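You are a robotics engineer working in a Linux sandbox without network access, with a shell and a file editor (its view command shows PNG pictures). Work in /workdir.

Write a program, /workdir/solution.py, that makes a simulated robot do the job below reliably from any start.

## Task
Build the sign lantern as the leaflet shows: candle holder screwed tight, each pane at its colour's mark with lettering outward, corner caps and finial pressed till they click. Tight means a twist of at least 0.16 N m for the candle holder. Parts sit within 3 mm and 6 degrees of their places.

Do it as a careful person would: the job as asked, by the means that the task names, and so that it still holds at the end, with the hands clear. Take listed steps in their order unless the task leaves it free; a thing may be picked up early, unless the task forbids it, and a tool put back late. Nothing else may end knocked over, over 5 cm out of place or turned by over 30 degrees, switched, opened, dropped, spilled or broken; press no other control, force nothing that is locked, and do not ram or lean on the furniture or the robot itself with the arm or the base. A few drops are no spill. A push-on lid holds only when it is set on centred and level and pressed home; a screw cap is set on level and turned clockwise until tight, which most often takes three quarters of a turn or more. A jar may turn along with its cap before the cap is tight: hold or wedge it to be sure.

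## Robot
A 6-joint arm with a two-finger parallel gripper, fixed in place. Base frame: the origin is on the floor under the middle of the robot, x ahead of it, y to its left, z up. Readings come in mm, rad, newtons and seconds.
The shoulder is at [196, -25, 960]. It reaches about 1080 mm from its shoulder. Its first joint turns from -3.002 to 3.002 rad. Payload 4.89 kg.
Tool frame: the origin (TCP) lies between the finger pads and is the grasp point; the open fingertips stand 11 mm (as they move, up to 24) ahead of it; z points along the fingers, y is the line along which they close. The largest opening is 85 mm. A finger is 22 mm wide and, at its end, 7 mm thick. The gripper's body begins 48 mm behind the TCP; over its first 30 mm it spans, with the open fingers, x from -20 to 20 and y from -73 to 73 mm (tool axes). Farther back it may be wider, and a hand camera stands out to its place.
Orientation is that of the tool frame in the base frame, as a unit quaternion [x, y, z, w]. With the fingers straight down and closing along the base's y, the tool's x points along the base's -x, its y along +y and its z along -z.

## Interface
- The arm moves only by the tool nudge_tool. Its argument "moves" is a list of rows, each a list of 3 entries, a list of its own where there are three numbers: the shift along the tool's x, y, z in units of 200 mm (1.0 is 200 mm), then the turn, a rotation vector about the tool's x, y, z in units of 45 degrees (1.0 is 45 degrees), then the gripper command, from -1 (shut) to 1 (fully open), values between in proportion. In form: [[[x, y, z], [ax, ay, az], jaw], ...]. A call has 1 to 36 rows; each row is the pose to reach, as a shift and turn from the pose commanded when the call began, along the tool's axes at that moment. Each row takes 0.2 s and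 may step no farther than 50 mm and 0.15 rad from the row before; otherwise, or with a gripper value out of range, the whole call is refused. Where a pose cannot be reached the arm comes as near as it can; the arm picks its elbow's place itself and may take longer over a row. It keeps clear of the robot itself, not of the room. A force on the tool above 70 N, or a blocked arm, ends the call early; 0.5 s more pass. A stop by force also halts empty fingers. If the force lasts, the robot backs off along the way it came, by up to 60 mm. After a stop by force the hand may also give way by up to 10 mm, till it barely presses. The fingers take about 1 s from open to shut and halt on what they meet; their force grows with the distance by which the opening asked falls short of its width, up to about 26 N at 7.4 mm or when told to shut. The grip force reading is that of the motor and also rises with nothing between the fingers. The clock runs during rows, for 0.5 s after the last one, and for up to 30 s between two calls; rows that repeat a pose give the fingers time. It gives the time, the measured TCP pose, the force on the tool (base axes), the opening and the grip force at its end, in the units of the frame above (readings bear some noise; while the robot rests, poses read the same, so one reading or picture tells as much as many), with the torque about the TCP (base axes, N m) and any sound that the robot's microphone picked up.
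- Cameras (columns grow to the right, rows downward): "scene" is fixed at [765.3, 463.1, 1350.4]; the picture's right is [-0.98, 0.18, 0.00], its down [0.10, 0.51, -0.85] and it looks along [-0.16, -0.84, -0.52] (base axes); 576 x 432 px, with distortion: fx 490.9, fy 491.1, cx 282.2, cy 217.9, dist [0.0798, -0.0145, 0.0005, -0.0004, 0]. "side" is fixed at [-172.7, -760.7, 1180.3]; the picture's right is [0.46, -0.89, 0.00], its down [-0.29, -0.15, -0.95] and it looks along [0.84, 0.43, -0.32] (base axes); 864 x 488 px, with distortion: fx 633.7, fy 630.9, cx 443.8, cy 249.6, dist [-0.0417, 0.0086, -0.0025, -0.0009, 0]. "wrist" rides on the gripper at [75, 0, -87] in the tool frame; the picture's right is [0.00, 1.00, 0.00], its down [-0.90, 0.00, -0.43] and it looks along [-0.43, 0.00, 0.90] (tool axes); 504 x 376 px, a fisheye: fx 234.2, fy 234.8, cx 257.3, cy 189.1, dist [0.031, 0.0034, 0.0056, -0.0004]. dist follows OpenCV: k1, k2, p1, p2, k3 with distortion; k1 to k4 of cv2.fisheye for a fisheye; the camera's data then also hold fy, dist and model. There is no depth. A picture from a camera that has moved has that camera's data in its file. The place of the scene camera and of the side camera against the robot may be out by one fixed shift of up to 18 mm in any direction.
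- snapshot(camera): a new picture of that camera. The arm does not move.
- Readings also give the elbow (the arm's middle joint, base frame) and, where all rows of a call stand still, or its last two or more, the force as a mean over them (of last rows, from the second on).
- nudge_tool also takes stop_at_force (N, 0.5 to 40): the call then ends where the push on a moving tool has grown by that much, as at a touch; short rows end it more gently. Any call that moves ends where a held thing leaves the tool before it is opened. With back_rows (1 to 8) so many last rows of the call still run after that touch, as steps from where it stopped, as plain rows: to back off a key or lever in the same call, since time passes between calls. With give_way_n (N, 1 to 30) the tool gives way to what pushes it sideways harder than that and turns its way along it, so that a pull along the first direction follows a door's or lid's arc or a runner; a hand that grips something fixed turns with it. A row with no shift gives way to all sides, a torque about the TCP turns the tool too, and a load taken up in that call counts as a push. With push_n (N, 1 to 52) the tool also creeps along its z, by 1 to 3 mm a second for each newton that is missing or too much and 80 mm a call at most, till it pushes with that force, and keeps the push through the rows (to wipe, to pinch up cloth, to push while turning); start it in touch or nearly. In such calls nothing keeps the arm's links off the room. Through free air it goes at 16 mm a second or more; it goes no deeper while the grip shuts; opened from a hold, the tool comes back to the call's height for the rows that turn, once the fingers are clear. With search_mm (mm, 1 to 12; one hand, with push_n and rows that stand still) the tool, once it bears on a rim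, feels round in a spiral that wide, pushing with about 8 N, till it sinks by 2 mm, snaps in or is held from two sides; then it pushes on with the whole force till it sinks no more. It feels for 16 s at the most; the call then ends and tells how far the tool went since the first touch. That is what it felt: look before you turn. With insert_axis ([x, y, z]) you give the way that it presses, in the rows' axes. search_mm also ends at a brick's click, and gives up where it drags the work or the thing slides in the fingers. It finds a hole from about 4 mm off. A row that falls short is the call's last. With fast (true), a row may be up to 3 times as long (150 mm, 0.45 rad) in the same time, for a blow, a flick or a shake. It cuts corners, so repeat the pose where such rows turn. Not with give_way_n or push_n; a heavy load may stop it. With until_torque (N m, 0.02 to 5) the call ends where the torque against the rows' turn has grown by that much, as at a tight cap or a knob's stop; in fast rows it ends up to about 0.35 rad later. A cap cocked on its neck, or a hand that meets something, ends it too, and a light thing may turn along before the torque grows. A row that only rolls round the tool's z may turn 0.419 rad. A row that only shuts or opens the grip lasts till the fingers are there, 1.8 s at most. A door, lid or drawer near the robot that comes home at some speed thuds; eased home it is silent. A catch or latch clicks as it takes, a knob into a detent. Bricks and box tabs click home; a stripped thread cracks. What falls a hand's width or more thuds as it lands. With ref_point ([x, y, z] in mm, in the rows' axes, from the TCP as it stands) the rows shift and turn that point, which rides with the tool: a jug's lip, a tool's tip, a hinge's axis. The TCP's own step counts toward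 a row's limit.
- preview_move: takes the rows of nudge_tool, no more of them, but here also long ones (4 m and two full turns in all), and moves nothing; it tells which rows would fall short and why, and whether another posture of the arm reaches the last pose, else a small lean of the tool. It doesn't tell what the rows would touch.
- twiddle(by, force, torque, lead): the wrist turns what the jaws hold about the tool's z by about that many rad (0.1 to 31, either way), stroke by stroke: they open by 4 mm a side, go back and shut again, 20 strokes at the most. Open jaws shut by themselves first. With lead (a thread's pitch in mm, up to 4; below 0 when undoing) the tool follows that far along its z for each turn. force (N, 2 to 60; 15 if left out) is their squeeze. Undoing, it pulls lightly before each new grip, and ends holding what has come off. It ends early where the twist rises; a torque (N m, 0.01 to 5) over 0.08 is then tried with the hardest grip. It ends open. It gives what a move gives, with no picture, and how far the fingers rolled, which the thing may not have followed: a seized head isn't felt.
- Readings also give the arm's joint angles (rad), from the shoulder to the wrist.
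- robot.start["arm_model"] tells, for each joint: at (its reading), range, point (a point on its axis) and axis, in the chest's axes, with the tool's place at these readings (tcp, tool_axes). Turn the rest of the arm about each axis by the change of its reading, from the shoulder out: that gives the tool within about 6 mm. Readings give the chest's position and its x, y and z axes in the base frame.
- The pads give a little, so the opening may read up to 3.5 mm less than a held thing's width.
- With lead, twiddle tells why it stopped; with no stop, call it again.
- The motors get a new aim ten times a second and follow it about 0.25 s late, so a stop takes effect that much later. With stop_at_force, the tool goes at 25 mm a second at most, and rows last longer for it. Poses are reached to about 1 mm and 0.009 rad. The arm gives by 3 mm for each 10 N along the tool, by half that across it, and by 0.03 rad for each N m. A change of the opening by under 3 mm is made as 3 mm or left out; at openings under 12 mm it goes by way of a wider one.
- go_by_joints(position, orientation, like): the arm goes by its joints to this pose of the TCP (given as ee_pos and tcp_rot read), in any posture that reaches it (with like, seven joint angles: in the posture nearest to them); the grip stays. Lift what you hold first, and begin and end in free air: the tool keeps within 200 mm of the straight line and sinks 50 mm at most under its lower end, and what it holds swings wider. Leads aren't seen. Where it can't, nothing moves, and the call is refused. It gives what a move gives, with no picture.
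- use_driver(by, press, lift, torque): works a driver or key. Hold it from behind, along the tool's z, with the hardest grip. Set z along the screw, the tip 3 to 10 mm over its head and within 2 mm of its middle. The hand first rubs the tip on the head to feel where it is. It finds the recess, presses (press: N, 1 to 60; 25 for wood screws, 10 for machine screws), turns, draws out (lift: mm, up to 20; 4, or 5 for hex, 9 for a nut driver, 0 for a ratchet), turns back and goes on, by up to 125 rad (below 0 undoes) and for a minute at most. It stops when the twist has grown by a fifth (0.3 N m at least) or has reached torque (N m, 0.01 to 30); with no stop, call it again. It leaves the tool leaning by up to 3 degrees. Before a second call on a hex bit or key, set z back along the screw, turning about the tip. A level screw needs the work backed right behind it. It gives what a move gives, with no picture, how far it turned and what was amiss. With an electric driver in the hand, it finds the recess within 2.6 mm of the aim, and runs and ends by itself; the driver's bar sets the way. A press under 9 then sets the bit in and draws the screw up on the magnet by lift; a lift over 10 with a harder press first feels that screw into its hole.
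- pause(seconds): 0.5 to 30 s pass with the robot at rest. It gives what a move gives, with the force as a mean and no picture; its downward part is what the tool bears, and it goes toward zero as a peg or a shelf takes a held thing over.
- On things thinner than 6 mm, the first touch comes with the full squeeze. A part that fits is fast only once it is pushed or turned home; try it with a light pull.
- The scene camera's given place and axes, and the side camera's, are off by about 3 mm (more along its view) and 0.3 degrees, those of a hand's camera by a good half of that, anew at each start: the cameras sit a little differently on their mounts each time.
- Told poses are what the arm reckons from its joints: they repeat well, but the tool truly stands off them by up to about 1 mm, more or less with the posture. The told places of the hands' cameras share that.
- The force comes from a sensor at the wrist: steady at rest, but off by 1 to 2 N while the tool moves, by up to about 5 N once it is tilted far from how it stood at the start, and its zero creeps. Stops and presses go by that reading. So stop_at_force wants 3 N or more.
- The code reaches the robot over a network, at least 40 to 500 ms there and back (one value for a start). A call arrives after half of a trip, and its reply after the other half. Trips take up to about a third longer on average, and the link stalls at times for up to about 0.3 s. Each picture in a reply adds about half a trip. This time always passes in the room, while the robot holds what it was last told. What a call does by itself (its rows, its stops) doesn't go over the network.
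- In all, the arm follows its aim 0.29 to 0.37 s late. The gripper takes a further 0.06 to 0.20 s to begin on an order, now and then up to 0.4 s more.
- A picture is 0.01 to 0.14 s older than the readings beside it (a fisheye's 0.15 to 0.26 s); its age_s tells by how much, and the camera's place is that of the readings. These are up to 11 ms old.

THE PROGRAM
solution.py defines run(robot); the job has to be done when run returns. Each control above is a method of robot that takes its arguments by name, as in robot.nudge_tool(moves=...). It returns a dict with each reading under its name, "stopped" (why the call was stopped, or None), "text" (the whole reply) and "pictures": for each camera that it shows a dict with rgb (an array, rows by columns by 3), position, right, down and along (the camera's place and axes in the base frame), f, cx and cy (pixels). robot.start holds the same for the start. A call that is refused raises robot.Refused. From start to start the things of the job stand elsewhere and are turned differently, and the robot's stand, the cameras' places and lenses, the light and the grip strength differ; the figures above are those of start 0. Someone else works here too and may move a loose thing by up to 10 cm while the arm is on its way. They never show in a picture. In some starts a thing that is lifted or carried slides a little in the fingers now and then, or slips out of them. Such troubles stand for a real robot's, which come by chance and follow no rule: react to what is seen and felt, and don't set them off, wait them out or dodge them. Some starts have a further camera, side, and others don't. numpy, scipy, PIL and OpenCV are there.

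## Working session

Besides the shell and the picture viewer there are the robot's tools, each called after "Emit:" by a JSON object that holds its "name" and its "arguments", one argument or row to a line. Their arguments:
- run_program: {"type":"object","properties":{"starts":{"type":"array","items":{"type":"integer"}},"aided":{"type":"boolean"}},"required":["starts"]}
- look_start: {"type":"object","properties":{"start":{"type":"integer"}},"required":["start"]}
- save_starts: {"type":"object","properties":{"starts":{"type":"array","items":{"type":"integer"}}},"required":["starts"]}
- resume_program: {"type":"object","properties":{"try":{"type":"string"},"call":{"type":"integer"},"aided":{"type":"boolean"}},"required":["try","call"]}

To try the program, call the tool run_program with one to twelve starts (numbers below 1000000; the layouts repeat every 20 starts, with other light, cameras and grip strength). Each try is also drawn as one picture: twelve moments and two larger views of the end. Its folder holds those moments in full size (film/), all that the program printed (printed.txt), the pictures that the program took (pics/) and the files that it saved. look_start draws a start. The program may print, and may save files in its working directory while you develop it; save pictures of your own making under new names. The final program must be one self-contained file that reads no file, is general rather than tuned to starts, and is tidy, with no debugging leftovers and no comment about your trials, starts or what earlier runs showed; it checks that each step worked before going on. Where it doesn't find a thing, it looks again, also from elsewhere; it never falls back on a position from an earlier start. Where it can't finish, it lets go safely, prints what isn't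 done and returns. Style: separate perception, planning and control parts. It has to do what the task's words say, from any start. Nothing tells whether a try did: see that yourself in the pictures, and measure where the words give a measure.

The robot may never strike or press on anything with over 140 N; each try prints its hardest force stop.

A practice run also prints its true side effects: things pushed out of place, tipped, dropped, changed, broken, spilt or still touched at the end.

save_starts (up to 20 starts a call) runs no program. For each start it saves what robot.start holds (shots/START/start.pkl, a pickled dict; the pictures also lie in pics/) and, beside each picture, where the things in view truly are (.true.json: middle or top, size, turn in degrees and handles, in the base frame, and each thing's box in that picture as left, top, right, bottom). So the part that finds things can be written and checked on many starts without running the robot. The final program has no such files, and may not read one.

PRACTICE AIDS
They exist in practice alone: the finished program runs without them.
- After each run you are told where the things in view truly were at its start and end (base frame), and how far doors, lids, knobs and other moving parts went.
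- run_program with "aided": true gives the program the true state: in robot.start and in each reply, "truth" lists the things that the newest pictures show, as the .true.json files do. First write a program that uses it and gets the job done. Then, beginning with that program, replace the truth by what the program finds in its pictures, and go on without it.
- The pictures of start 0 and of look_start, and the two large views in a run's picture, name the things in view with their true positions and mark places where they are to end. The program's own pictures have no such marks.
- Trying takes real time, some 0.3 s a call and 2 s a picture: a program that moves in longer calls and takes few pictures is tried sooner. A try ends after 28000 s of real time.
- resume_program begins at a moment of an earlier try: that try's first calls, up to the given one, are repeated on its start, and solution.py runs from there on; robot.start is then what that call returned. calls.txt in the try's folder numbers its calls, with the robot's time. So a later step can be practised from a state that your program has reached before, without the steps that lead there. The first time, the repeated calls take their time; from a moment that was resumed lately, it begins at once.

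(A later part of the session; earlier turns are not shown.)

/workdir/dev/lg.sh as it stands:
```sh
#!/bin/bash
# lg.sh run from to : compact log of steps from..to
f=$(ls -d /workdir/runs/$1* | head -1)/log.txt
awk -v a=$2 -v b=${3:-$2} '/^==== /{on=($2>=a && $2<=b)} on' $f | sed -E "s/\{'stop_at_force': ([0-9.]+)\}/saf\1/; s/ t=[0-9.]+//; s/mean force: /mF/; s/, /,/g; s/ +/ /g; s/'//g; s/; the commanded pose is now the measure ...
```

```bash
cd /workdir && cat dev/src/40_control.py
```

```text
# ======================================================================================
# Control
# ======================================================================================


class Slipped(Trouble):
    """The held part has left the fingers."""


class Arm:
    """Moves the arm and the fingers, and keeps their latest readings."""

    ROW_SHIFT, ROW_TURN, CALL_ROWS = 42.0, 7.8, 36
    GIVE = np.array([0.3, 0.3, 0.45])       # mm for each newton

    def __init__(self, robot):
        self.robot = robot
        self.reach = Reach(np.array(robot.start["arm_model"]["point"][0]) + robot.start["chest position"])
        self.mount, self.camera_offsets = CAMERA_IN_TOOL, []
        self.jaw = 1.0
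        self.least_opening = -1.0       # fingers that close farther than this have lost what they held
        self.clicked = False
        self._read(robot.start)
        self.aim = self.tool

    def _read(self, reply):
        self.tool = Pose(reply["ee_pos"], Rotation.from_quat(reply["tcp_rot"]).as_matrix())
        self.force, self.torque = np.array(reply["contact_force"]), np.array(reply["ft_torque"])
        self.opening, self.stopped, self.text = reply["grip_width"], reply["stopped"], reply["text"]
        self.clicked |= any(line.startswith("heard") and ("snap" in line or "click" in line)
                            for line in self.text.splitlines())

    def send(self, poses, **options):
        """One call through the given poses. Returns whether it ran to its end."""
        start = self.aim
        steps = [start.inverse() @ pose for pose in poses]
        rows = [[(step.p / 200).tolist(), (rotation_vector(step.R) / 45).tolist(), self.jaw] for step in steps]
        try:
            self._read(self.robot.nudge_tool(moves=rows, **options))
        except self.robot.Refused as refusal:
            raise Trouble(f"a move was refused: {refusal}") from refusal
        if "out of reach" in self.text:
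            self.aim, self.stopped = self.tool, "out of reach"
        elif "the measured one" in self.text:
            self.aim = self.tool
        elif self.stopped or "push_n" in options:
            turned_too = not np.allclose(start.R, poses[-1].R, atol=1e-6)
            self.aim = Pose(self.tool.p, self.tool.R if turned_too else start.R)
        else:
            self.aim = poses[-1]
        if self.opening < self.least_opening:
            self.least_opening = -1.0
            raise Slipped("it slipped out of the fingers")
        return not self.stopped

    def _leg(self, start, end):
        """Rows along a straight line, easing in and out."""
        swing = self.reach.swing(start, end)
        angle = abs(swing) + np.linalg.norm(rotation_vector(start.R.T @ turn(Z, -swing) @ end.R))
        count = int(np.ceil(max(np.linalg.norm(end.p - start.p) / self.ROW_SHIFT, angle / self.ROW_TURN))) + 3
        ramp = np.minimum(1.0, np.minimum(np.arange(1, count + 1), np.arange(count, 0, -1)) / 4)
        return self.reach.between(start, end, np.cumsum(ramp) / ramp.sum())

    def move(self, *stops):
        """Goes through free air by way of the given poses."""
        poses, last = [], self.aim
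        for stop in stops:
            if np.linalg.norm(stop.p - last.p) > 0.05 or not np.allclose(stop.R, last.R, atol=1e-3):
                poses += self._leg(last, stop)
                last = stop
        poses.append(last)
        while poses:
            count = 1
            while (count < min(len(poses), self.CALL_ROWS)
                   and np.linalg.norm(rotation_vector(self.aim.R.T @ poses[count].R)) < 165):
                count += 1
            if not self.send(poses[:count]):
                raise Trouble(f"the arm was stopped: {self.stopped}")
            poses = poses[count:]
        if np.linalg.norm(self.tool.p - self.aim.p) > 1.5:
            self.aim = Pose(self.tool.p, self.aim.R)

    def settle(self, target, point=(0, 0, 0)):
        """Corrects the pose in small steps until a point that rides with the tool is where target puts it."""
        for step in range(5):
            twist = rotation_vector(target.R @ self.tool.R.T)
            twist = twist * (np.abs(twist) > 0.4) * (step < 2)
            error = target @ point - Pose(self.tool.p, turn(twist, 1.0) @ self.tool.R) @ point
            error = error * (np.abs(error) > [0.58, 0.58, 1.5])
            if not twist.any() and not error.any():
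                return
            self.move(Pose(self.aim.p + error, turn(twist, 1.0) @ self.aim.R))

    def feel(self, shift, force=4.0, row=1.0):
        """Goes slowly by a shift until something pushes back. Returns whether it did."""
        count = int(np.ceil(np.linalg.norm(shift) / row))
        poses = [self.aim.shifted(shift * (k + 1) / count) for k in range(count)]
        for k in range(0, count, self.CALL_ROWS):
            if not self.send(poses[k:k + self.CALL_ROWS], stop_at_force=force):
                return True
        return False

    def press(self, force, **options):
        """Pushes straight down with a force, and eases off again."""
        idle = self.force
        self.send([self.aim] * 4, push_n=force, insert_axis=(self.aim.R.T @ -Z).tolist(), **options)
        self.send([self.aim.shifted(self.GIVE * (self.force - idle))] * 2)
        self.aim = Pose(self.tool.p, self.aim.R)

    def roll(self, degrees, torque):
        """Turns clockwise about the fingers' line until the twist grows by torque. Returns whether it did."""
        count = int(np.ceil(degrees / 9))
        return not self.send([self.aim.stepped([0, 0, 0, 0, 0, degrees * (k + 1) / count]) for k in range(count)],
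                             until_torque=torque)

    def twist(self):
        """The torque against a clockwise turn, as a mean at rest."""
        readings = []
        for _ in range(3):
            self.send([self.aim])
            readings.append(self.torque[2])
        return float(np.mean(readings))

    def set_opening(self, opening):
        """Takes effect with the next move."""
        self.jaw = float(np.clip(2 * opening / 85 - 1, -1, 1))

    def work_fingers(self, opening):
        self.set_opening(opening)
        self.send([self.aim] * 3)

    def look(self):
        """A picture of the hand camera; it also gives the finest reading of the tool's pose."""
        picture = self.robot.snapshot(camera="wrist")["pictures"]["wrist"]
        tool = told_camera_pose(picture) @ CAMERA_IN_TOOL.inverse()
        if len(self.camera_offsets) < 12:
            self.camera_offsets.append(tool.p - self.tool.p)
        self.tool = tool.shifted(-np.mean(self.camera_offsets, 0))
        return View(picture, self.tool, self.mount, self.opening)


class Worker:
    """Moves the arm among the things of the kit."""

    def __init__(self, arm, kit):
        self.arm, self.kit, self.reach = arm, kit, arm.reach
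        self.planner = Planner(kit, arm.reach)

    def travel(self, goal):
        self.arm.move(*self.planner.route(self.arm.aim, goal, self.arm.opening))


class Scout(Worker):
    """Takes the hand camera to where things can be seen, and keeps the record of the kit true."""

    def look_at(self, place, distance, swing=0.0, lean=0.0):
        pose = viewpoint(place, distance, self.reach.easy_facing(place) + swing, lean)
        self.travel(self.planner.lifted_clear(pose, self.arm.opening))
        return self.arm.look()

    def scan(self, place, distance, half_size, attempt=0):
        """A map of what stands around a place, from three sides; each attempt is from elsewhere."""
        shift = (0, 35, -35)[attempt % 3]
        views = [self.look_at(place, distance, swing + shift, lean) for swing, lean in ((-55, 22), (0, 3), (55, 22))]
        return TopMap(views, place, half_size, cell=2.0)

    def find_lantern(self, bearing):
        """Finds the base from high up, and learns from it how the camera sits on the hand."""
        arm, kit = self.arm, self.kit
        arm.move(arm.aim.at_height(LOOKOUT))
        for aside, out in (0, 600), (0, 480), (-25, 620), (25, 620), (-50, 600), (50, 600), (0, 720):
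            way = turn(Z, bearing + aside)[:, 0]
            arm.move(Pose(self.reach.axis + out * way + LOOKOUT * Z, tool_rotation(bearing + aside + 180)))
            base = find_base(arm.look())
            if base is None:
                continue
            facing, views = self.reach.easy_facing(base.p), []
            for swing, lean, distance in (-80, 0, 190), (0, -22, 215), (0, 25, 200), (80, 0, 190), (0, 0, 170):
                arm.move(self.reach.drawn_in(viewpoint(base.p, distance, facing + swing, lean), spare=25))
                views.append(arm.look())
            mount, fit = calibrate(base, views)
            arm.move(arm.aim.at_height(1000))
            if fit.support > 0.5:
                arm.mount, kit.base, kit.marks = mount, fit.pose, read_marks(fit.pose, views)
                return
        raise Trouble("the base was not found")

    def find_kit(self):
        """Finds the trays, and all parts on them."""
        kit = self.kit
        for attempt, swing in enumerate((0, 60, -60)):
            kit.trays = find_trays([self.look_at(kit.base.p, 430, swing)], kit.base.p, kit.floor)
            tops = [self.scan(tray, 340, 250, attempt) for tray in kit.trays]
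            for kind in KINDS.values():
                wanted = kind.count - len(kit.named(kind.name))
                kit.parts += [Part(kind, pose) for pose in find_parts(kind, tops, kit.floor, wanted, kit.obstacles())]
            missing = [kind.name for kind in KINDS.values() if len(kit.named(kind.name)) < kind.count]
            if not missing:
                self.line_up_posts([view for top in tops for view in top.views])
                return
        raise Trouble(f"not found: {', '.join(missing)}")

    def line_up_posts(self, views):
        """The posts stand square to their rack, and the row tells best how they are turned."""
        posts = self.kit.loose("post")
        views = [view for view in views if np.linalg.norm(view.camera.p - posts[0].pose.p) < 520]
        for _ in range(2):
            places = np.array([post.pose.p for post in posts])
            row = heading(np.linalg.svd(places - places.mean(0))[2][0])
            for post in posts:
                post.pose = Pose.upright(post.pose.p, row)
                self.sight(post, views, 6.0)

    def sight(self, part, views, span=0.0):
        """Measures a loose part anew. Returns whether it is there."""
        fit = refit(part.kind, part.pose, views, span, others=self.kit.things(but=part, opaque=True))
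        if fit.support > 0.4:
            part.pose = Pose(fit.pose.p, part.pose.R) if part.shape is POST else fit.pose
        return fit.support > 0.4

    def search_for(self, part, attempt):
        """Looks for a part around the place where it was last seen, and then on the trays."""
        kit = self.kit
        for place, distance, half_size in [(part.pose.p, 300, 170)] + [(tray, 340, 300) for tray in kit.trays]:
            top = self.scan(place, distance, half_size, attempt)
            for pose in find_parts(part.kind, [top], kit.floor, 1, kit.obstacles(but=part)):
                part.pose = on_tray_or_table(part.kind, pose, top.views)
                return
        raise Trouble(f"the {part.kind.name} was not found standing anywhere")

    def check_lantern(self, view):
        """Measures anew where the lantern stands. Returns whether it is about where it was."""
        kit = self.kit
        top = next(iter(kit.fitted("top frame")), None)
        others = kit.things(but=top, opaque=True) + [(kit.held.shape, view.tool @ kit.hold)]
        fit = fit_shape(FRAME if top else BASE, kit.pose_of(top), [view], ON_TABLE, others)
        if fit.count > 50 and fit.support > 0.5:
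            kit.base = fit.pose @ top.seat.inverse() if top else fit.pose
        return fit.count <= 50 or fit.support > 0.5

    def search_for_lantern(self):
        """Finds the base again by its marks."""
        kit = self.kit
        for distance, swing in (300, 0), (340, 70), (340, -70):
            view = self.look_at(kit.base.p, distance, swing)
            base = find_base(view)
            if base:
                base = fit_shape(BASE, base.at_height(kit.base.p[2]), [view], ON_TABLE).pose
                kit.base = base @ Pose(R=turn(Z, 90 * (read_marks(base, [view])["blue"] - kit.marks["blue"])))
                return

    def check_anchor(self, anchor, view):
        """Measures anew a fitted part on which the held one is to go; the lantern's top has some play."""
        kit = self.kit
        others = kit.things(but=anchor, opaque=True) + [(kit.held.shape, view.tool @ kit.hold)]
        shape, yaw = (POST_PIN, 0) if anchor.shape is POST else (anchor.shape, 3)
        fit = fit_shape(shape, kit.pose_of(anchor), [view], (1.5, 1.5, 0, 0, 0, yaw), others)
        if fit.count > 12 and fit.support > 0.5:
            anchor.seat = kit.base.inverse() @ fit.pose

    def confirm(self, part):
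        """Sees that a part stands on its seat, if need be from other sides."""
        kit, pose = self.kit, self.kit.pose_of(part)
        spreads = (2, 2, 2, 0, 0, 3 * bool(part.kind.symmetry))
        for swing in None, 0, 70, -70:
            view = self.arm.look() if swing is None else self.look_at(pose.p, 280, swing, 15)
            fit = fit_shape(part.shape, pose, [view], spreads, kit.things(but=part, opaque=True))
            if fit.support > 0.45 and np.linalg.norm((fit.pose.p - pose.p)[:2]) < 4:
                return
        raise Trouble(f"the {part.kind.name} does not stand on its seat")


class Fitter(Worker):
    """Takes parts, brings them onto their seats and lets go of them."""

    def __init__(self, arm, kit, scout):
        super().__init__(arm, kit)
        self.scout = scout
        self.first_hold = None      # the held part's pose in the tool frame when it was taken

    # ---- Taking ----

    def take(self, part, seat_for=None):
        for attempt in range(5):
            if self.try_to_take(part, seat_for):
                self.arm.move(self.arm.aim.raised(LIFT))
                return
            self.scout.search_for(part, attempt)
        raise Trouble(f"the {part.kind.name} could not be taken")

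    def look_over(self, part):
        """Pictures of a part from above it: one, or one from each side of a pane."""
        views = []
        for side in (-65, 65) if part.shape is PANE else (0,):
            self.travel(self.reach.drawn_in(part.grasp.stepped([0, side, -80, 0, 0, 0])))
            views.append(self.arm.look())
        return views

    def try_to_take(self, part, seat_for):
        arm, kit = self.arm, self.kit
        arm.set_opening(part.grip.opening)
        self.planner.choose_grasp(part)
        views = self.look_over(part)
        if not self.scout.sight(part, views, 4.0):
            return False
        if part.shape is PANE:
            part.front = lettered_side(part.pose, views)
            self.planner.choose_grasp(part, seat_for)
        hover = self.reach.drawn_in(part.grasp.stepped([0, 0, -80, 0, 0, 0]))
        if part.shape is PANE:
            self.travel(hover)
        arm.move(hover, part.grasp.stepped([0, 0, -55, 0, 0, 0]))
        if not arm.feel(part.grasp.p - arm.aim.p, force=8.0, row=5.0):
            views.append(arm.look())
            if refit(part.kind, part.pose, views[-1:]).support > 0.35 and self.scout.sight(part, views):
                arm.settle(part.grasp)
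                arm.work_fingers(0)
                if abs(arm.opening - part.grip.width) < 2.5:
                    kit.held, kit.hold = part, part.hold_in(arm.look().tool)
                    self.first_hold, arm.least_opening = kit.hold, 0.4 * part.grip.width
                    return True
                arm.work_fingers(part.grip.opening)
        arm.move(arm.aim.stepped([0, 0, -20, 0, 0, 0]), hover)
        return False

    # ---- Fitting ----

    def above(self, seat, height):
        """The tool's pose that holds the part at a height over its seat."""
        return (self.kit.pose_of(seat.anchor) @ seat.pose).raised(height) @ self.kit.hold.inverse()

    def gap(self, seat):
        return self.arm.tool.p[2] - self.above(seat, 0).p[2]

    def measure(self, seat, views, doubt):
        """Finds how the part sits in the fingers, and where its seat is. Returns whether the lantern is there."""
        kit, part = self.kit, self.kit.held
        hold, gain = fit_held(part.shape, self.first_hold, views, *part.play(doubt))
        if len(views) > 1:
            newest, newest_gain = fit_held(part.shape, self.first_hold, views[-1:], *part.play(doubt))
            if newest_gain > gain + 0.3:
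                hold, gain = newest, newest_gain
        shift = np.linalg.norm(hold @ part.shape.skin - self.first_hold @ part.shape.skin, axis=1).max()
        kit.hold = hold if shift > 2 and gain > (0.12 if doubt else 0.25) else self.first_hold
        if not self.scout.check_lantern(views[-1]):
            return False
        if seat.anchor and seat.anchor.shape is not FRAME:
            self.scout.check_anchor(seat.anchor, views[-1])
        return True

    def line_up(self, seat, attempt):
        """Brings the held part to just over the mouth of its seat, and looks on the way. Returns whether it is there."""
        arm, high, low = self.arm, seat.mouth + 42, seat.mouth + 9
        aside = turn(Z, facing_of(self.above(seat, 0)) + 45 + 90 * attempt) @ (26 * X)
        self.travel(self.above(seat, high).shifted(aside))
        views = [arm.look()]
        if self.measure(seat, views, attempt > 0):
            arm.move(self.above(seat, high))
            bumped = arm.feel(Z * (low - high), row=4.0)
            if bumped:
                arm.move(arm.aim.raised(8))
            views.append(arm.look())
            if self.measure(seat, views, attempt > 0 or bumped):
                target = self.above(seat, max(low, min(self.gap(seat), high)))
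                arm.move(arm.aim.at_height(target.p[2]))
                arm.settle(target, self.kit.hold.p)
                return True
        self.scout.search_for_lantern()
        return False

    def lower(self, seat):
        """Lowers the held part until it bears, and helps it over a rim."""
        arm = self.arm
        arm.feel(-Z * (self.gap(seat) + 5), row=max(1.0, self.gap(seat) / 35))
        if self.gap(seat) > 3:
            arm.press(10)
        if self.gap(seat) > seat.slack:
            arm.press(12, search_mm=3)

    def slide_in(self, seat):
        """Lowers the held pane between two pins and down two grooves; where it is stopped, it tries beside."""
        arm = self.arm
        for level, way in (POST_LENGTH + 8, X), (POST_LENGTH - 12, Y):
            middle = arm.aim
            for aside in 0, 1.2, -1.2, 2.4, -2.4:
                arm.move(middle.shifted(self.kit.base.R @ seat.pose.R @ way * aside))
                if not arm.feel(Z * (level - self.gap(seat)), force=3.0, row=1.3):
                    break
                arm.move(arm.aim.at_height(middle.p[2]))
            else:
                return
        arm.feel(-Z * (self.gap(seat) + 5), force=6.0, row=3.2)

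    def insert(self, seat):
        """Brings the held part onto its seat; the touch has to come at the height that the pictures tell."""
        arm, part = self.arm, self.kit.held
        for attempt in range(6):
            if self.line_up(seat, attempt):
                (self.slide_in if part.shape is PANE else self.lower)(seat)
                if -3 < self.gap(seat) < seat.slack:
                    return
                arm.move(arm.aim.raised(seat.mouth + 42 - self.gap(seat)))
        raise Trouble(f"the {part.kind.name} does not go into its place")

    def let_go(self):
        arm, kit = self.arm, self.kit
        arm.least_opening = -1.0
        arm.work_fingers(kit.held.grip.width + 14)
        kit.held = None
        arm.move(arm.aim.stepped([0, 0, -55, 0, 0, 0]))

    def leave_on(self, seat):
        """Leaves the held part on its seat, and sees that it stands there."""
        part = self.kit.held
        part.seat = seat.anchor.seat @ seat.pose if seat.anchor else seat.pose
        self.let_go()
        self.scout.confirm(part)

    def press_from_above(self, part):
        """Presses with shut fingers on the top of a fitted part until it clicks."""
        arm = self.arm
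        top = self.kit.pose_of(part).p + Z * (part.shape.height + fingertip_lead(0))
        arm.work_fingers(0)
        self.travel(Pose(top + 10 * Z, tool_rotation(self.reach.easy_facing(top))))
        arm.feel(-15 * Z)
        for force in 24, 32, 40:
            if not arm.clicked:
                arm.press(force)
        arm.move(arm.aim.raised(30))

    def put_back(self):
        """Sets the held part down where it was taken."""
        arm, part = self.arm, self.kit.held
        home = part.upright @ self.kit.hold.inverse()
        self.travel(home.raised(LIFT))
        arm.feel(-Z * (LIFT + 5), row=2.0)
        if arm.tool.p[2] - home.p[2] > 4:
            arm.press(10, search_mm=4)
        self.let_go()
```

```bash
cd /workdir && cat dev/src/50_job.py; python dev/rv.py 017_start44 3 500 107 108 111 112 116 128
```

```text
# ======================================================================================
# The job
# ======================================================================================


class Builder:
    """Builds the lantern in the order of the leaflet."""

    TIGHT = 0.26        # N m, well over the least twist that counts as tight
    STROKE = 240        # degrees of one turn of the wrist

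    def __init__(self, robot):
        self.arm, self.kit = Arm(robot), Kit()
        self.scout = Scout(self.arm, self.kit)
        self.fitter = Fitter(self.arm, self.kit, self.scout)
        self.scene_camera = told_camera_pose(robot.start["pictures"]["scene"])

    def steps(self):
        """(what is to be done, how) for each step."""
        step = functools.partial
        return [("finding the kit", self.survey), ("candle holder", self.fit_holder),
                ("candle", step(self.put_on, "candle", Seat(Pose(17.5 * Z), 12))),
                ("chimney", step(self.put_on, "chimney", Seat(Pose(17.5 * Z), 53, rim=9))),
                *[(f"post {k + 1}", self.fit_post) for k in range(4)],
                *[(f"{colour} pane", step(self.fit_pane, colour)) for colour in PANE_COLOURS],
                ("top frame", step(self.put_on, "top frame", Seat(Pose(POST_LENGTH * Z), PIN))),
                *[(f"corner cap {k + 1}", step(self.fit_cap, k)) for k in range(4)],
                ("roof", self.fit_roof), ("finial", self.fit_finial)]

    def do(self, step):
        """Does a step; a part that slips out of the fingers is looked for, and the step begun anew."""
        arm, kit = self.arm, self.kit
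        for attempt in range(3):
            try:
                return step()
            except Slipped:
                part, kit.held = kit.held, None
                part.pose = Pose.upright((arm.tool @ kit.hold).at_height(kit.floor + part.kind.rest).p, part.pose.yaw)
                arm.move(arm.reach.drawn_in(arm.aim.raised(LIFT)))
                self.scout.search_for(part, attempt)
        raise Trouble("the part keeps slipping out of the fingers")

    def withdraw(self):
        """Sets down what the fingers hold, and takes the hand away."""
        arm = self.arm
        try:
            if self.kit.held:
                arm.move(arm.reach.drawn_in(arm.aim.raised(LIFT)))
                self.fitter.put_back()
            arm.move(arm.reach.drawn_in(arm.aim.at_height(max(arm.aim.p[2], LOOKOUT))))
        except Trouble as trouble:
            print(f"The hand could not be taken away: {trouble}.")

    def survey(self):
        eye = self.scene_camera
        workplace = eye.p + eye.R[:, 2] * (WORK_HEIGHT - eye.p[2]) / eye.R[2, 2]
        self.scout.find_lantern(self.arm.reach.bearing(workplace))
        self.scout.find_kit()

    def fit_holder(self):
        arm, kit, fitter = self.arm, self.kit, self.fitter
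        fitter.take(kit.loose("candle holder")[0])
        wound_back = arm.reach.easy_facing(kit.base.p) + self.STROKE / 2 + 10 - kit.base.yaw
        fitter.insert(Seat(Pose.upright(6.4 * Z, wound_back), 8))
        if self.screw_down() < 2:
            raise Trouble("the candle holder jammed before it was down")
        fitter.leave_on(Seat(Pose(3.5 * Z), 0))

    def screw_down(self):
        """Turns the holder clockwise, stroke by stroke, until it is tight. Returns how many strokes it took."""
        arm = self.arm
        start, slack = arm.aim, arm.twist()
        for stroke in range(1, 11):
            arm.move(arm.aim.raised(-3.5))
            if arm.roll(self.STROKE, torque=0.14):
                for _ in range(12):
                    arm.send([arm.aim.stepped([0, 0, 0, 0, 0, 3])])
                    if arm.twist() - slack > self.TIGHT:
                        return stroke
            else:
                arm.move(arm.aim.raised(2.8))
            arm.work_fingers(self.kit.held.grip.opening)
            arm.move(Pose(arm.aim.p, start.R))
            arm.work_fingers(0)
        raise Trouble("the candle holder does not get tight")

    def put_on(self, name, seat, click=False):
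        arm, fitter = self.arm, self.fitter
        part = self.kit.loose(name)[0]
        fitter.take(part)
        seat.pose = fitter.planner.choose_seat(part, seat)
        arm.clicked = False
        fitter.insert(seat)
        for force in 16, 23, 30:
            if click and not arm.clicked:
                arm.press(force)
        fitter.leave_on(seat)
        if click and not arm.clicked:
            fitter.press_from_above(part)
            if not arm.clicked:
                raise Trouble(f"the {name} did not click")

    def fit_post(self):
        """Fills the free corner that lies farthest from the robot."""
        kit = self.kit
        free = [corner for corner in fourfold(np.array([CORNER, CORNER, 0]))
                if all(np.linalg.norm(corner - post.seat.p) > 20 for post in kit.fitted("post"))]
        corner = max(free, key=lambda corner: np.linalg.norm(kit.base @ corner - self.arm.reach.axis))
        self.put_on("post", Seat(Pose(corner), TENON))

    def fit_pane(self, colour):
        part = self.kit.loose(f"{colour} pane")[0]

        def seat_for(way):
            outward = np.sign(part.front @ way.R[:, 1])
            return Pose(R=turn(Z, 90 * self.kit.marks[colour])) @ Pose.upright(CORNER * X, -90 * outward)

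        self.fitter.take(part, seat_for)
        seat = Seat(seat_for(part.pose), POST_LENGTH + PIN)
        self.fitter.insert(seat)
        self.fitter.leave_on(seat)

    def fit_cap(self, number):
        self.put_on("corner cap", Seat(Pose(120.7 * Z), 10, anchor=self.kit.fitted("post")[number]), click=True)

    def fit_roof(self):
        self.put_on("roof", Seat(Pose(3.6 * Z), 7, anchor=self.kit.fitted("top frame")[0]))

    def fit_finial(self):
        self.put_on("finial", Seat(Pose(52.6 * Z), 10, anchor=self.kit.fitted("roof")[0]), click=True)


def run(robot):
    builder = Builder(robot)
    steps = builder.steps()
    for done, (name, step) in enumerate(steps):
        try:
            builder.do(step)
        except Trouble as trouble:
            print(f"Stopped at {name}: {trouble}. Not done: {', '.join(name for name, _ in steps[done:])}.")
            break
    else:
        print("The lantern is built.")
    builder.withdraw()Traceback (most recent call last):
  File "/workdir/dev/rv.py", line 19, in <module>
    ims.append(overlay(v,[x[:2] for x in f],size,f'{a} {f[0][2]:.2f}'))
                                                        ~^^^
IndexError: list index out of range
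```

```bash
cd /workdir && cat dev/rv.py dev/hook.py; ls runs/017_start44 | head; python dev/rv.py 017_start44 3 500 107 108 f111 112 116 f128
```

```text
import sys; sys.path.insert(0,'/workdir/dev')
from dv import *
import time,json
class Run:
    def __init__(s,d):
        s.d=d if '/' in d else sorted(glob.glob(f'/workdir/runs/{d}*'))[0]; x=pickle.load(open(s.d+'/dev.pkl','rb')); s.meta=x['views']; s.states=x['states']
        s.files=sorted(glob.glob(s.d+'/pics/*_wrist.png'),key=lambda f:int(os.path.basename(f).split('_')[0]))[-len(s.meta):]
    def __getitem__(s,k):
        m=s.meta[k]; v=View(dict(rgb=cv2.imread(s.files[k])[...,::-1],f=1,cx=0,cy=0),Pose(*m['tool']),Pose(*(s.states[0]['mount'] if s.states else m['mount'])),m['opening']); v.lens.__dict__.update(m['lens'])
        v.fits=[(globals()[n],Pose(*p),su) for n,p,su in m['fits']]; v.who=m['who']; return v
if __name__=='__main__':
    # rv.py run cols size k[:fitindex] ... ; k alone with 'f' prefix = full picture
    r=Run(sys.argv[1]); cols=int(sys.argv[2]); size=int(sys.argv[3]); ims=[]
    for a in sys.argv[4:]:
        if a[0]=='f':
            v=r[int(a[1:])]; im=cv2.resize(v.image[...,::-1].astype(np.uint8),(size,size*376//504),interpolation=cv2.INTER_CUBIC); cv2.putText(im,a,(3,14),0,.5,(255,255,255),1)
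            ims.append(im if all(x[0]=='f' for x in sys.argv[4:]) else cv2.copyMakeBorder(im,0,size-im.shape[0],0,0,0)); continue
        k,*j=a.split(':'); v=r[int(k)]; f=[v.fits[int(i)] for i in j] if j else v.fits[:1]
        ims.append(overlay(v,[x[:2] for x in f],size,f'{a} {f[0][2]:.2f}'))
    sheet(ims,cols)


# ---------------- dev hook ----------------
import pickle, sys, time, traceback, base64
np.set_printoptions(suppress=True, precision=1, linewidth=200)
_LOG = []; _VIEWS = []; _N = [0]; _STATES = []
def log(*a): _LOG.append(' '.join(str(x) for x in a))
def _ps(p): return f'{p.p} yaw {p.yaw:.1f} tilt {p.tilt:.1f}'
def _pk(p): return None if p is None else (p.p, p.R)
def _name(shape): return next((k for k, v in globals().items() if v is shape and k.isupper()), '?')
def _rr(rep):
    R = Rotation.from_quat(rep['tcp_rot']).as_matrix(); return f"{heading(R[:, 1]) + 90:.1f}/{np.degrees(np.arcsin(R[0, 2])):.1f},{np.degrees(np.arcsin(R[1, 2])):.1f}"
class _Proxy:
    def __init__(s, r): s.r = r; s.start = r.start; s.Refused = r.Refused
    def __getattr__(s, k):
        f = getattr(s.r, k)
        def g(**kw):
            _N[0] += 1
            try: rep = f(**kw)
            except Exception as e:
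                log(f'#{_N[0]} {k} REFUSED {e}'); raise
            if k != 'snapshot':
                o = {a: (np.round(b, 2).tolist() if isinstance(b, list) else b) for a, b in kw.items() if a != 'moves'}
                m = kw.get('moves'); who = [fr.name for fr in traceback.extract_stack()[:-2] if fr.name != 'g']
                extra = ' | '.join(l for l in rep['text'].split('\n') if l and l.split(':')[0] not in ('clock', 'ee_pos', 'tcp_rot', 'contact_force', 'ft_torque', 'grip_width', 'grip_force', 'joint angles', 'elbow', 'chest position', 'chest axes', "joints allow a turn about the tool's z of"))
                log(f"#{_N[0]} {'.'.join(who[-2:])} n={len(m) if m else ''} {o or ''} t={rep.get('clock')} p={rep.get('ee_pos')} r={_rr(rep)} F={rep.get('contact_force')} T={rep.get('ft_torque')} w={rep.get('grip_width')}/{rep.get('grip_force')} {extra.replace('the force on the tool changed by as much as was asked', 'force').replace('; the commanded pose now lies on the row', '@').split('@')[0][:330]}")
            return rep
        return g
_look = Arm.look
def _l(self):
    v = _look(self); who = '.'.join([fr.name for fr in traceback.extract_stack()[:-1] if fr.name != 'g'][-3:])
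    v.meta = dict(n=_N[0], who=who, tool=_pk(v.tool), mount=_pk(v.mount), opening=self.opening, lens=v.lens.__dict__, fits=[])
    _VIEWS.append(v.meta); log(f'#{_N[0]} LOOK {len(_VIEWS)-1} {who} {v.tool.p}'); return v
Arm.look = _l
_fit = fit_shape
def fit_shape(shape, guess, views, *a, **k):
    f = _fit(shape, guess, views, *a, **k); f.shape, f.guess, f.views = shape, guess, views
    if sys._getframe(1).f_code.co_name not in ('<listcomp>', 'on_tray_or_table', 'refit', 'find_base'): _note(f, guess)
    return f
def _note(f, guess):
    if hasattr(f.views[-1], 'meta'): f.views[-1].meta['fits'].append((_name(f.shape), _pk(f.pose), f.support))
    log(f'    fit {_name(f.shape)} {_ps(f.pose)} sup {f.support:.2f}/{f.count} d={np.round(f.pose.p-guess.p,2).tolist()} r={rotation_vector(f.pose.R@guess.R.T)}')
_refit, _fit_held = refit, fit_held
def refit(kind, guess, *a, **k):
    f = _refit(kind, guess, *a, **k)
    if sys._getframe(1).f_code.co_name != 'find_parts': _note(f, guess)
    return f
def fit_held(shape, hold, views, *a):
    h, gain = _fit_held(shape, hold, views, *a); e = hold.inverse() @ h
    if hasattr(views[-1], 'meta'): views[-1].meta['fits'].append((_name(shape), _pk(views[-1].tool @ h), gain)); views[-1].meta['hold'] = _pk(hold)
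    log(f'    held {_name(shape)} gain {gain:.2f} foot {e.p} swing {','.join(f'{x:.1f}' for x in rotation_vector(e.R))} views {len(views)} sw {a[-1]}'); return h, gain
def _wrap(cls, name, before=None, after=None):
    f = getattr(cls, name)
    def g(self, *a, **k):
        if before: before(self, *a)
        r = f(self, *a, **k)
        if after: after(self, r, *a)
        return r
    g.__name__ = name; setattr(cls, name, g)
for _n in 'lower', 'slide_in': _wrap(Fitter, _n, after=lambda s, r, seat: log(f'    gap {s.gap(seat):.1f} off {(s.arm.tool @ s.kit.hold).p[:2] - (s.kit.pose_of(seat.anchor) @ seat.pose).p[:2]}'))
_wrap(Fitter, 'line_up', before=lambda s, seat, k: k and log('NOTE attempt', k))
_wrap(Fitter, 'take', after=lambda s, r, p, *a: log(f'    took lean {p.lean}'))
_wrap(Scout, 'search_for', after=lambda s, r, p, *a: log(f'NOTE found {p.kind.name} {_ps(p.pose)}'))
_lc = lettering_contrast
def lettering_contrast(*a):
    c = _lc(*a); log('    lettering', round(c, 3)); return c
def _state(b, k):
    a, t = b.arm, b.kit
    return dict(k=k, n=_N[0], base=_pk(t.base), marks=t.marks, trays=t.trays, mount=_pk(a.mount), offs=list(a.camera_offsets), aim=_pk(a.aim), jaw=a.jaw, axis=a.reach.shoulder, eye=_pk(b.scene_camera),
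                parts=[(p.kind.name, _pk(p.pose), _pk(p.seat), {x: y for x, y in p.__dict__.items() if isinstance(y, (bool, int, float))}) for p in t.parts])
_run, _steps, _init, _do = run, Builder.steps, Builder.__init__, Builder.do
def run(robot):
    global RESUME
    r = _Proxy(robot); first = 0; st = None
    if robot.start['clock'] < 1: RESUME = None
    if RESUME:
        st = pickle.loads(base64.b64decode(RESUME)); r.start = dict(r.start); first = st['k']; _N[0] = st['n']
        r.start.setdefault('arm_model', {'point': [st['axis'] - np.array(r.start['chest position'])]})
        r.start['pictures'] = {'scene': dict(position=st['eye'][0], right=st['eye'][1][:, 0], down=st['eye'][1][:, 1], along=st['eye'][1][:, 2])}
    def init(b, robot):
        _init(b, robot); b.k = first
        if st:
            a, t = b.arm, b.kit; t.base = Pose(*st['base']); t.marks = st['marks']; t.trays = st['trays']; a.mount = Pose(*st['mount']); a.camera_offsets = st['offs']; a.aim = Pose(*st['aim']); a.jaw = st['jaw']
            for n, p, s, more in st['parts']:
                t.parts.append(Part(KINDS[n], Pose(*p))); t.parts[-1].seat = s and Pose(*s); t.parts[-1].__dict__.update(more)
    def do(b, step):
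        log(f'==== {b.k} {_steps(b)[b.k][0]}'); t = time.time()
        try: _do(b, step)
        except Exception:
            log(traceback.format_exc()); b.arm.look(); raise
        b.k += 1; _STATES.append(_state(b, b.k)); log(f'    step took {time.time()-t:.0f}s')
        if b.k == 1:
            log('mount', b.arm.mount.p, 'base', _ps(b.kit.base))
            for p in b.kit.parts: log('  ', p.kind.name, _ps(p.pose))
    Builder.__init__, Builder.do = init, do
    Builder.steps = lambda b: _steps(b)[first:STOP if RESUME or not FRESH else FRESH]
    try: _run(r)
    except Exception: print('CRASH', traceback.format_exc()[-400:])
    finally:
        open('log.txt', 'w').write('\n'.join(_LOG) + '\n'); pickle.dump(dict(views=_VIEWS, states=_STATES), open('dev.pkl', 'wb'))
calls.txt
dev.pkl
film
film.png
log.txt
pics
printed.txt
solution.py
```

View /workdir/tmp/a.png

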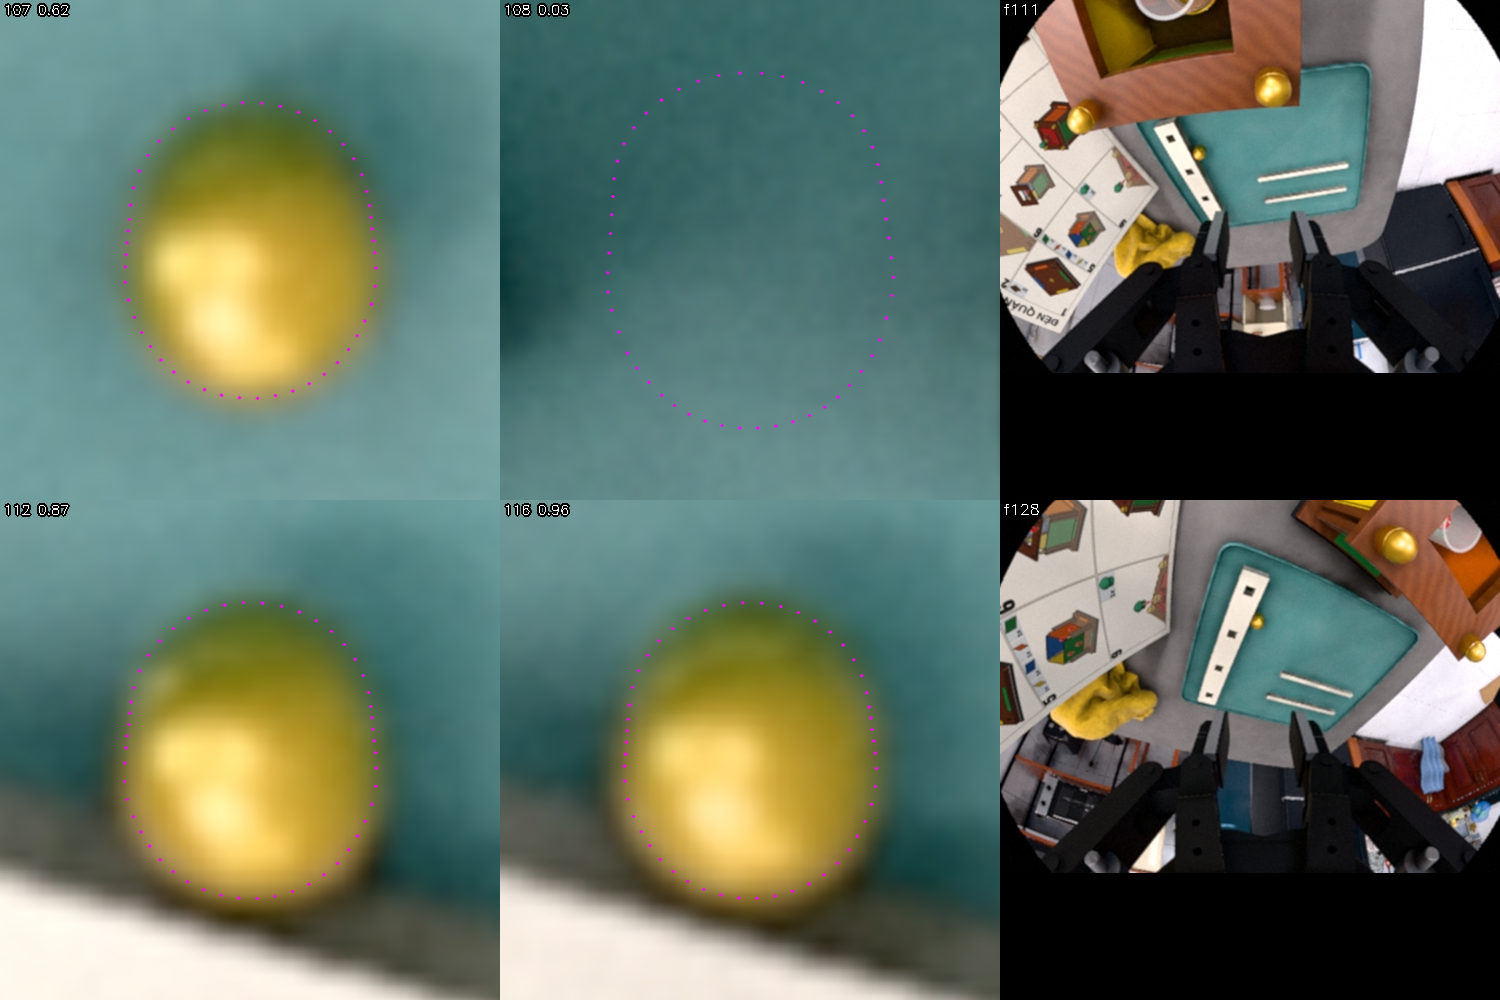

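```bash
cd /workdir && W=220 dev/lg.sh 017_start50 8 9 | head -40; grep -l "left the tool" runs/*/log.txt
```

```text
==== 8 yellow pane
#226 travel.move n=24 p=[496.9,-564.1,908.1] r=45.6/-0.4,0.1 F=[-0.1,-0.3,1.2] T=[0.05,-0.02,0.0] w=16.0/0.1 
#227 LOOK 55 take.take.look_over [ 497. -564.1 908.5]
#228 travel.move n=8 p=[589.1,-655.5,907.4] r=45.6/-0.4,0.1 F=[-0.2,0.0,0.4] T=[0.01,-0.03,0.0] w=16.0/0.1 
#229 LOOK 56 take.take.look_over [ 589.5 -655.3 907.4]
 fit PANE [ 543. -611.4 732.9] yaw 45.2 tilt 1.5 sup 0.93/319 d=[-0.12,-0.23,0.0] r=[-0.1 -0.1 -0.1]
 lettering 0.179
 lettering 0.009
#230 travel.move n=23 p=[547.6,-614.4,907.8] r=206.7/-0.3,-0.3 F=[0.3,-0.2,0.7] T=[0.06,0.03,-0.01] w=16.0/0.1 
#231 travel.move n=5 p=[543.3,-609.9,907.9] r=225.3/-0.4,-0.0 F=[0.3,-0.6,0.2] T=[0.08,0.05,0.01] w=16.0/0.1 
#232 take.move n=9 p=[540.8,-609.8,882.9] r=225.2/-0.4,-0.0 F=[-0.2,-0.3,1.0] T=[0.06,-0.01,-0.02] w=16.0/0.0 
#233 take.feel n=11 saf8.0 p=[540.8,-610.2,827.6] r=225.2/-0.4,-0.0 F=[-0.4,-0.5,0.7] T=[0.08,-0.08,0.0] w=16.0/0.0 
#234 LOOK 57 fit_pane.take.take [ 540.7 -610.4 827.3]
 fit PANE [ 542.5 -611.4 732.9] yaw -134.9 tilt 1.4 sup 0.95/135 d=[-0.54,0.02,-0.01] r=[ 0.1 0.1 -0.1]
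 fit PANE [ 542.7 -611.3 732.9] yaw -134.9 tilt 1.4 sup 0.91/454 d=[-0.36,0.05,-0.01] r=[ 0.1 0. -0.1]
#235 settle.move n=5 p=[540.7,-610.3,827.9] r=225.6/0.1,0.2 F=[0.1,-0.2,0.3] T=[0.03,0.0,-0.02] w=16.0/0.0 
#236 settle.move n=5 p=[540.7,-610.3,827.8] r=225.2/0.0,0.3 F=[0.0,0.0,0.3] T=[0.0,-0.01,-0.01] w=16.0/0.1 
#237 take.work_fingers n=3 p=[541.0,-610.4,827.8] r=224.9/0.5,-0.3 F=[1.5,-3.1,0.5] T=[-0.05,-0.11,0.07] w=2.7/26.2 mF[0.97,-1.94,0.36]
#238 LOOK 58 fit_pane.take.take [ 540.9 -610.4 827.6]
#239 take.move n=6 p=[541.1,-609.5,877.6] r=224.8/0.3,-0.0 F=[0.3,-0.5,-0.7] T=[0.07,0.03,-0.01] w=0.0/25.1 stopped in row 6: the held thing left the tool (=meas)
#240 do.move n=6 p=[541.1,-609.5,927.6] r=224.8/0.3,-0.0 F=[-0.1,-0.5,0.0] T=[0.06,-0.02,-0.03] w=0.0/23.9 
#241 travel.move n=31 p=[555.8,-563.6,940.2] r=73.4/-6.0,-20.8 F=[-0.3,-0.8,0.9] T=[0.17,-0.05,-0.03] w=0.0/24.3 
#242 LOOK 59 search_for.scan.look_at [ 556. -563.3 940.3]
#243 travel.move n=18 p=[555.8,-626.3,944.5] r=128.5/2.0,-2.4 F=[-0.5,-0.6,-0.2] T=[0.11,-0.07,0.0] w=0.0/24.2 
#244 LOOK 60 search_for.scan.look_at [ 555.8 -626.2 944.5]
#245 travel.move n=19 p=[494.7,-611.9,940.4] r=183.3/21.9,1.2 F=[-0.1,-1.8,-1.0] T=[0.25,-0.07,0.09] w=0.0/24.6 
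#246 LOOK 61 search_for.scan.look_at [ 494.6 -611.7 940.2]
NOTE found yellow pane [ 542.8 -611.4 732.9] yaw 44.8 tilt 1.6
#247 travel.move n=30 p=[495.8,-563.5,907.9] r=44.8/-0.1,-0.1 F=[0.0,-0.6,0.8] T=[0.1,0.0,-0.01] w=16.0/0.1 
#248 LOOK 62 take.take.look_over [ 496. -563.7 908. ]
#249 travel.move n=8 p=[587.3,-655.9,907.4] r=44.8/-0.1,-0.0 F=[-0.3,-0.1,0.3] T=[0.02,-0.06,-0.02] w=16.0/0.1 
#250 LOOK 63 take.take.look_over [ 587.7 -656.1 907.9]
 fit PANE [ 542.9 -612. 732.9] yaw 44.9 tilt 1.7 sup 0.91/320 d=[0.08,-0.61,0.01] r=[-0.1 -0.1 0.1]
 lettering 0.175
 lettering 0.009
#251 travel.move n=23 p=[545.4,-615.0,907.7] r=206.1/0.1,-0.2 F=[0.4,-0.3,0.3] T=[0.08,0.03,0.0] w=16.0/0.1 
#252 travel.move n=5 p=[541.0,-610.5,907.8] r=224.9/0.0,-0.1 F=[-0.3,-0.3,0.4] T=[0.07,-0.06,0.01] w=16.0/0.1 
#253 take.move n=5 p=[540.8,-610.0,882.7] r=224.9/0.0,-0.1 F=[-0.3,-0.3,0.6] T=[0.05,-0.04,0.0] w=16.0/0.0 
#254 take.feel n=11 saf8.0 p=[541.0,-610.4,827.5] r=224.9/0.0,-0.1 F=[0.0,-0.5,0.5] T=[0.09,0.01,0.0] w=16.0/0.1 
#255 LOOK 64 fit_pane.take.take [ 540.6 -610.3 827.4]
runs/016_start27/log.txt
runs/016_start34/log.txt
runs/017_start50/log.txt
```

```bash
cd /workdir && ls runs/017_start44/film; ls shots | head -30; cat shots/0/*/*scene*.true.json 2>/dev/null | head -c 3000; ls shots/0 shots/0/*
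```

```text
00_0s.png
01_47s.png
02_80s.png
03_132s.png
04_195s.png
05_247s.png
06_348s.png
07_433s.png
08_601s.png
09_829s.png
10_923s.png
11_1033s.png
0
1
10
11
12
13
14
15
16
17
18
19
2
3
4
5
6
7
8
9
{"time_s": 0.0, "things": [{"name": "sign lantern base", "centre": [658.0, -365.0, 751.0], "size": [156.0, 156.0, 41.0], "yaw": -130.0, "tilt": 0, "foot_top_z": [730.0, 771.0], "box": [209, 217, 311, 285]}, {"name": "sign candle", "centre": [522.0, -458.0, 759.0], "size": [16.0, 16.0, 50.0], "yaw": -135.0, "tilt": 0, "foot_top_z": [734.0, 784.0], "box": [310, 203, 317, 224]}, {"name": "glass chimney", "centre": [626.0, -562.0, 770.0], "size": [38.0, 38.0, 72.0], "yaw": -135.0, "tilt": 0, "foot_top_z": [734.0, 806.0], "box": [253, 175, 270, 208]}, {"name": "lantern post", "centre": [991.0, -216.0, 807.0], "size": [18.0, 18.0, 145.0], "yaw": -138.0, "tilt": 0, "foot_top_z": [735.0, 880.0], "box": [57, 254, 89, 323]}, {"name": "lantern post", "centre": [944.0, -258.0, 807.0], "size": [18.0, 18.0, 145.0], "yaw": -138.0, "tilt": 0, "foot_top_z": [735.0, 880.0], "box": [91, 237, 120, 302]}, {"name": "lantern post", "centre": [898.0, -299.0, 807.0], "size": [18.0, 18.0, 145.0], "yaw": -138.0, "tilt": 0, "foot_top_z": [735.0, 880.0], "box": [123, 221, 148, 284]}, {"name": "lantern post", "centre": [851.0, -340.0, 807.0], "size": [18.0, 18.0, 145.0], "yaw": -138.0, "tilt": 0, "foot_top_z": [735.0, 880.0], "box": [152, 207, 173, 268]}, {"name": "green lantern pane", "centre": [477.0, -615.0, 788.0], "size": [100.0, 3.0, 108.0], "yaw": -135.0, "tilt": 1, "foot_top_z": [734.0, 842.0], "box": [305, 144, 329, 197]}, {"name": "orange lantern pane", "centre": [537.0, -676.0, 788.0], "size": [100.0, 3.0, 108.0], "yaw": -135.0, "tilt": 1, "foot_top_z": [734.0, 842.0], "box": [277, 137, 300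, 188]}, {"name": "blue lantern pane", "centre": [446.0, -584.0, 788.0], "size": [100.0, 3.0, 108.0], "yaw": -135.0, "tilt": 1, "foot_top_z": [734.0, 842.0], "box": [320, 148, 344, 202]}, {"name": "yellow lantern pane", "centre": [507.0, -645.0, 788.0], "size": [100.0, 3.0, 108.0], "yaw": -135.0, "tilt": 1, "foot_top_z": [734.0, 842.0], "box": [291, 140, 314, 192]}, {"name": "lantern top frame", "centre": [847.0, -127.0, 747.0], "size": [140.0, 140.0, 10.0], "yaw": -138.0, "tilt": 0, "foot_top_z": [742.0, 752.0], "box": [101, 301, 228, 398]}, {"name": "lantern roof", "centre": [424.0, -514.0, 765.0], "size": [86.0, 86.0, 63.0], "yaw": -125.0, "tilt": 0, "foot_top_z": [734.0, 797.0], "box": [325, 183, 370, 216]}, {"name": "candle holder", "centre": [569.0, -505.0, 747.0], "size": [45.0, 45.0, 26.0], "yaw": -135.0, "tilt": 0, "foot_top_z": [734.0, 760.0], "box": [280, 201, 299, 217]}, {"name": "corner cap", "centre": [712.0, -170.0, 743.0], "size": [17.0, 17.0, 19.0], "yaw": -138.0, "tilt": 0, "foot_top_z": [734.0, 753.0], "box": [242, 310, 252, 323]}, {"name": "corner cap", "centre": [747.0, -209.0, 743.0], "size": [17.0, 17.0, 19.0], "yaw": -138.0, "tilt": 0, "foot_top_z": [734.0, 753.0], "box": [220, 298, 230, 310]}]}shots/0/start.pkl

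shots/0:
pics
start.pkl

shots/0/pics:
000_scene.json
000_scene.png
000_scene.true.json
000_side.json
000_side.png
000_side.true.json
000_wrist.json
000_wrist.png
000_wrist.true.json
```

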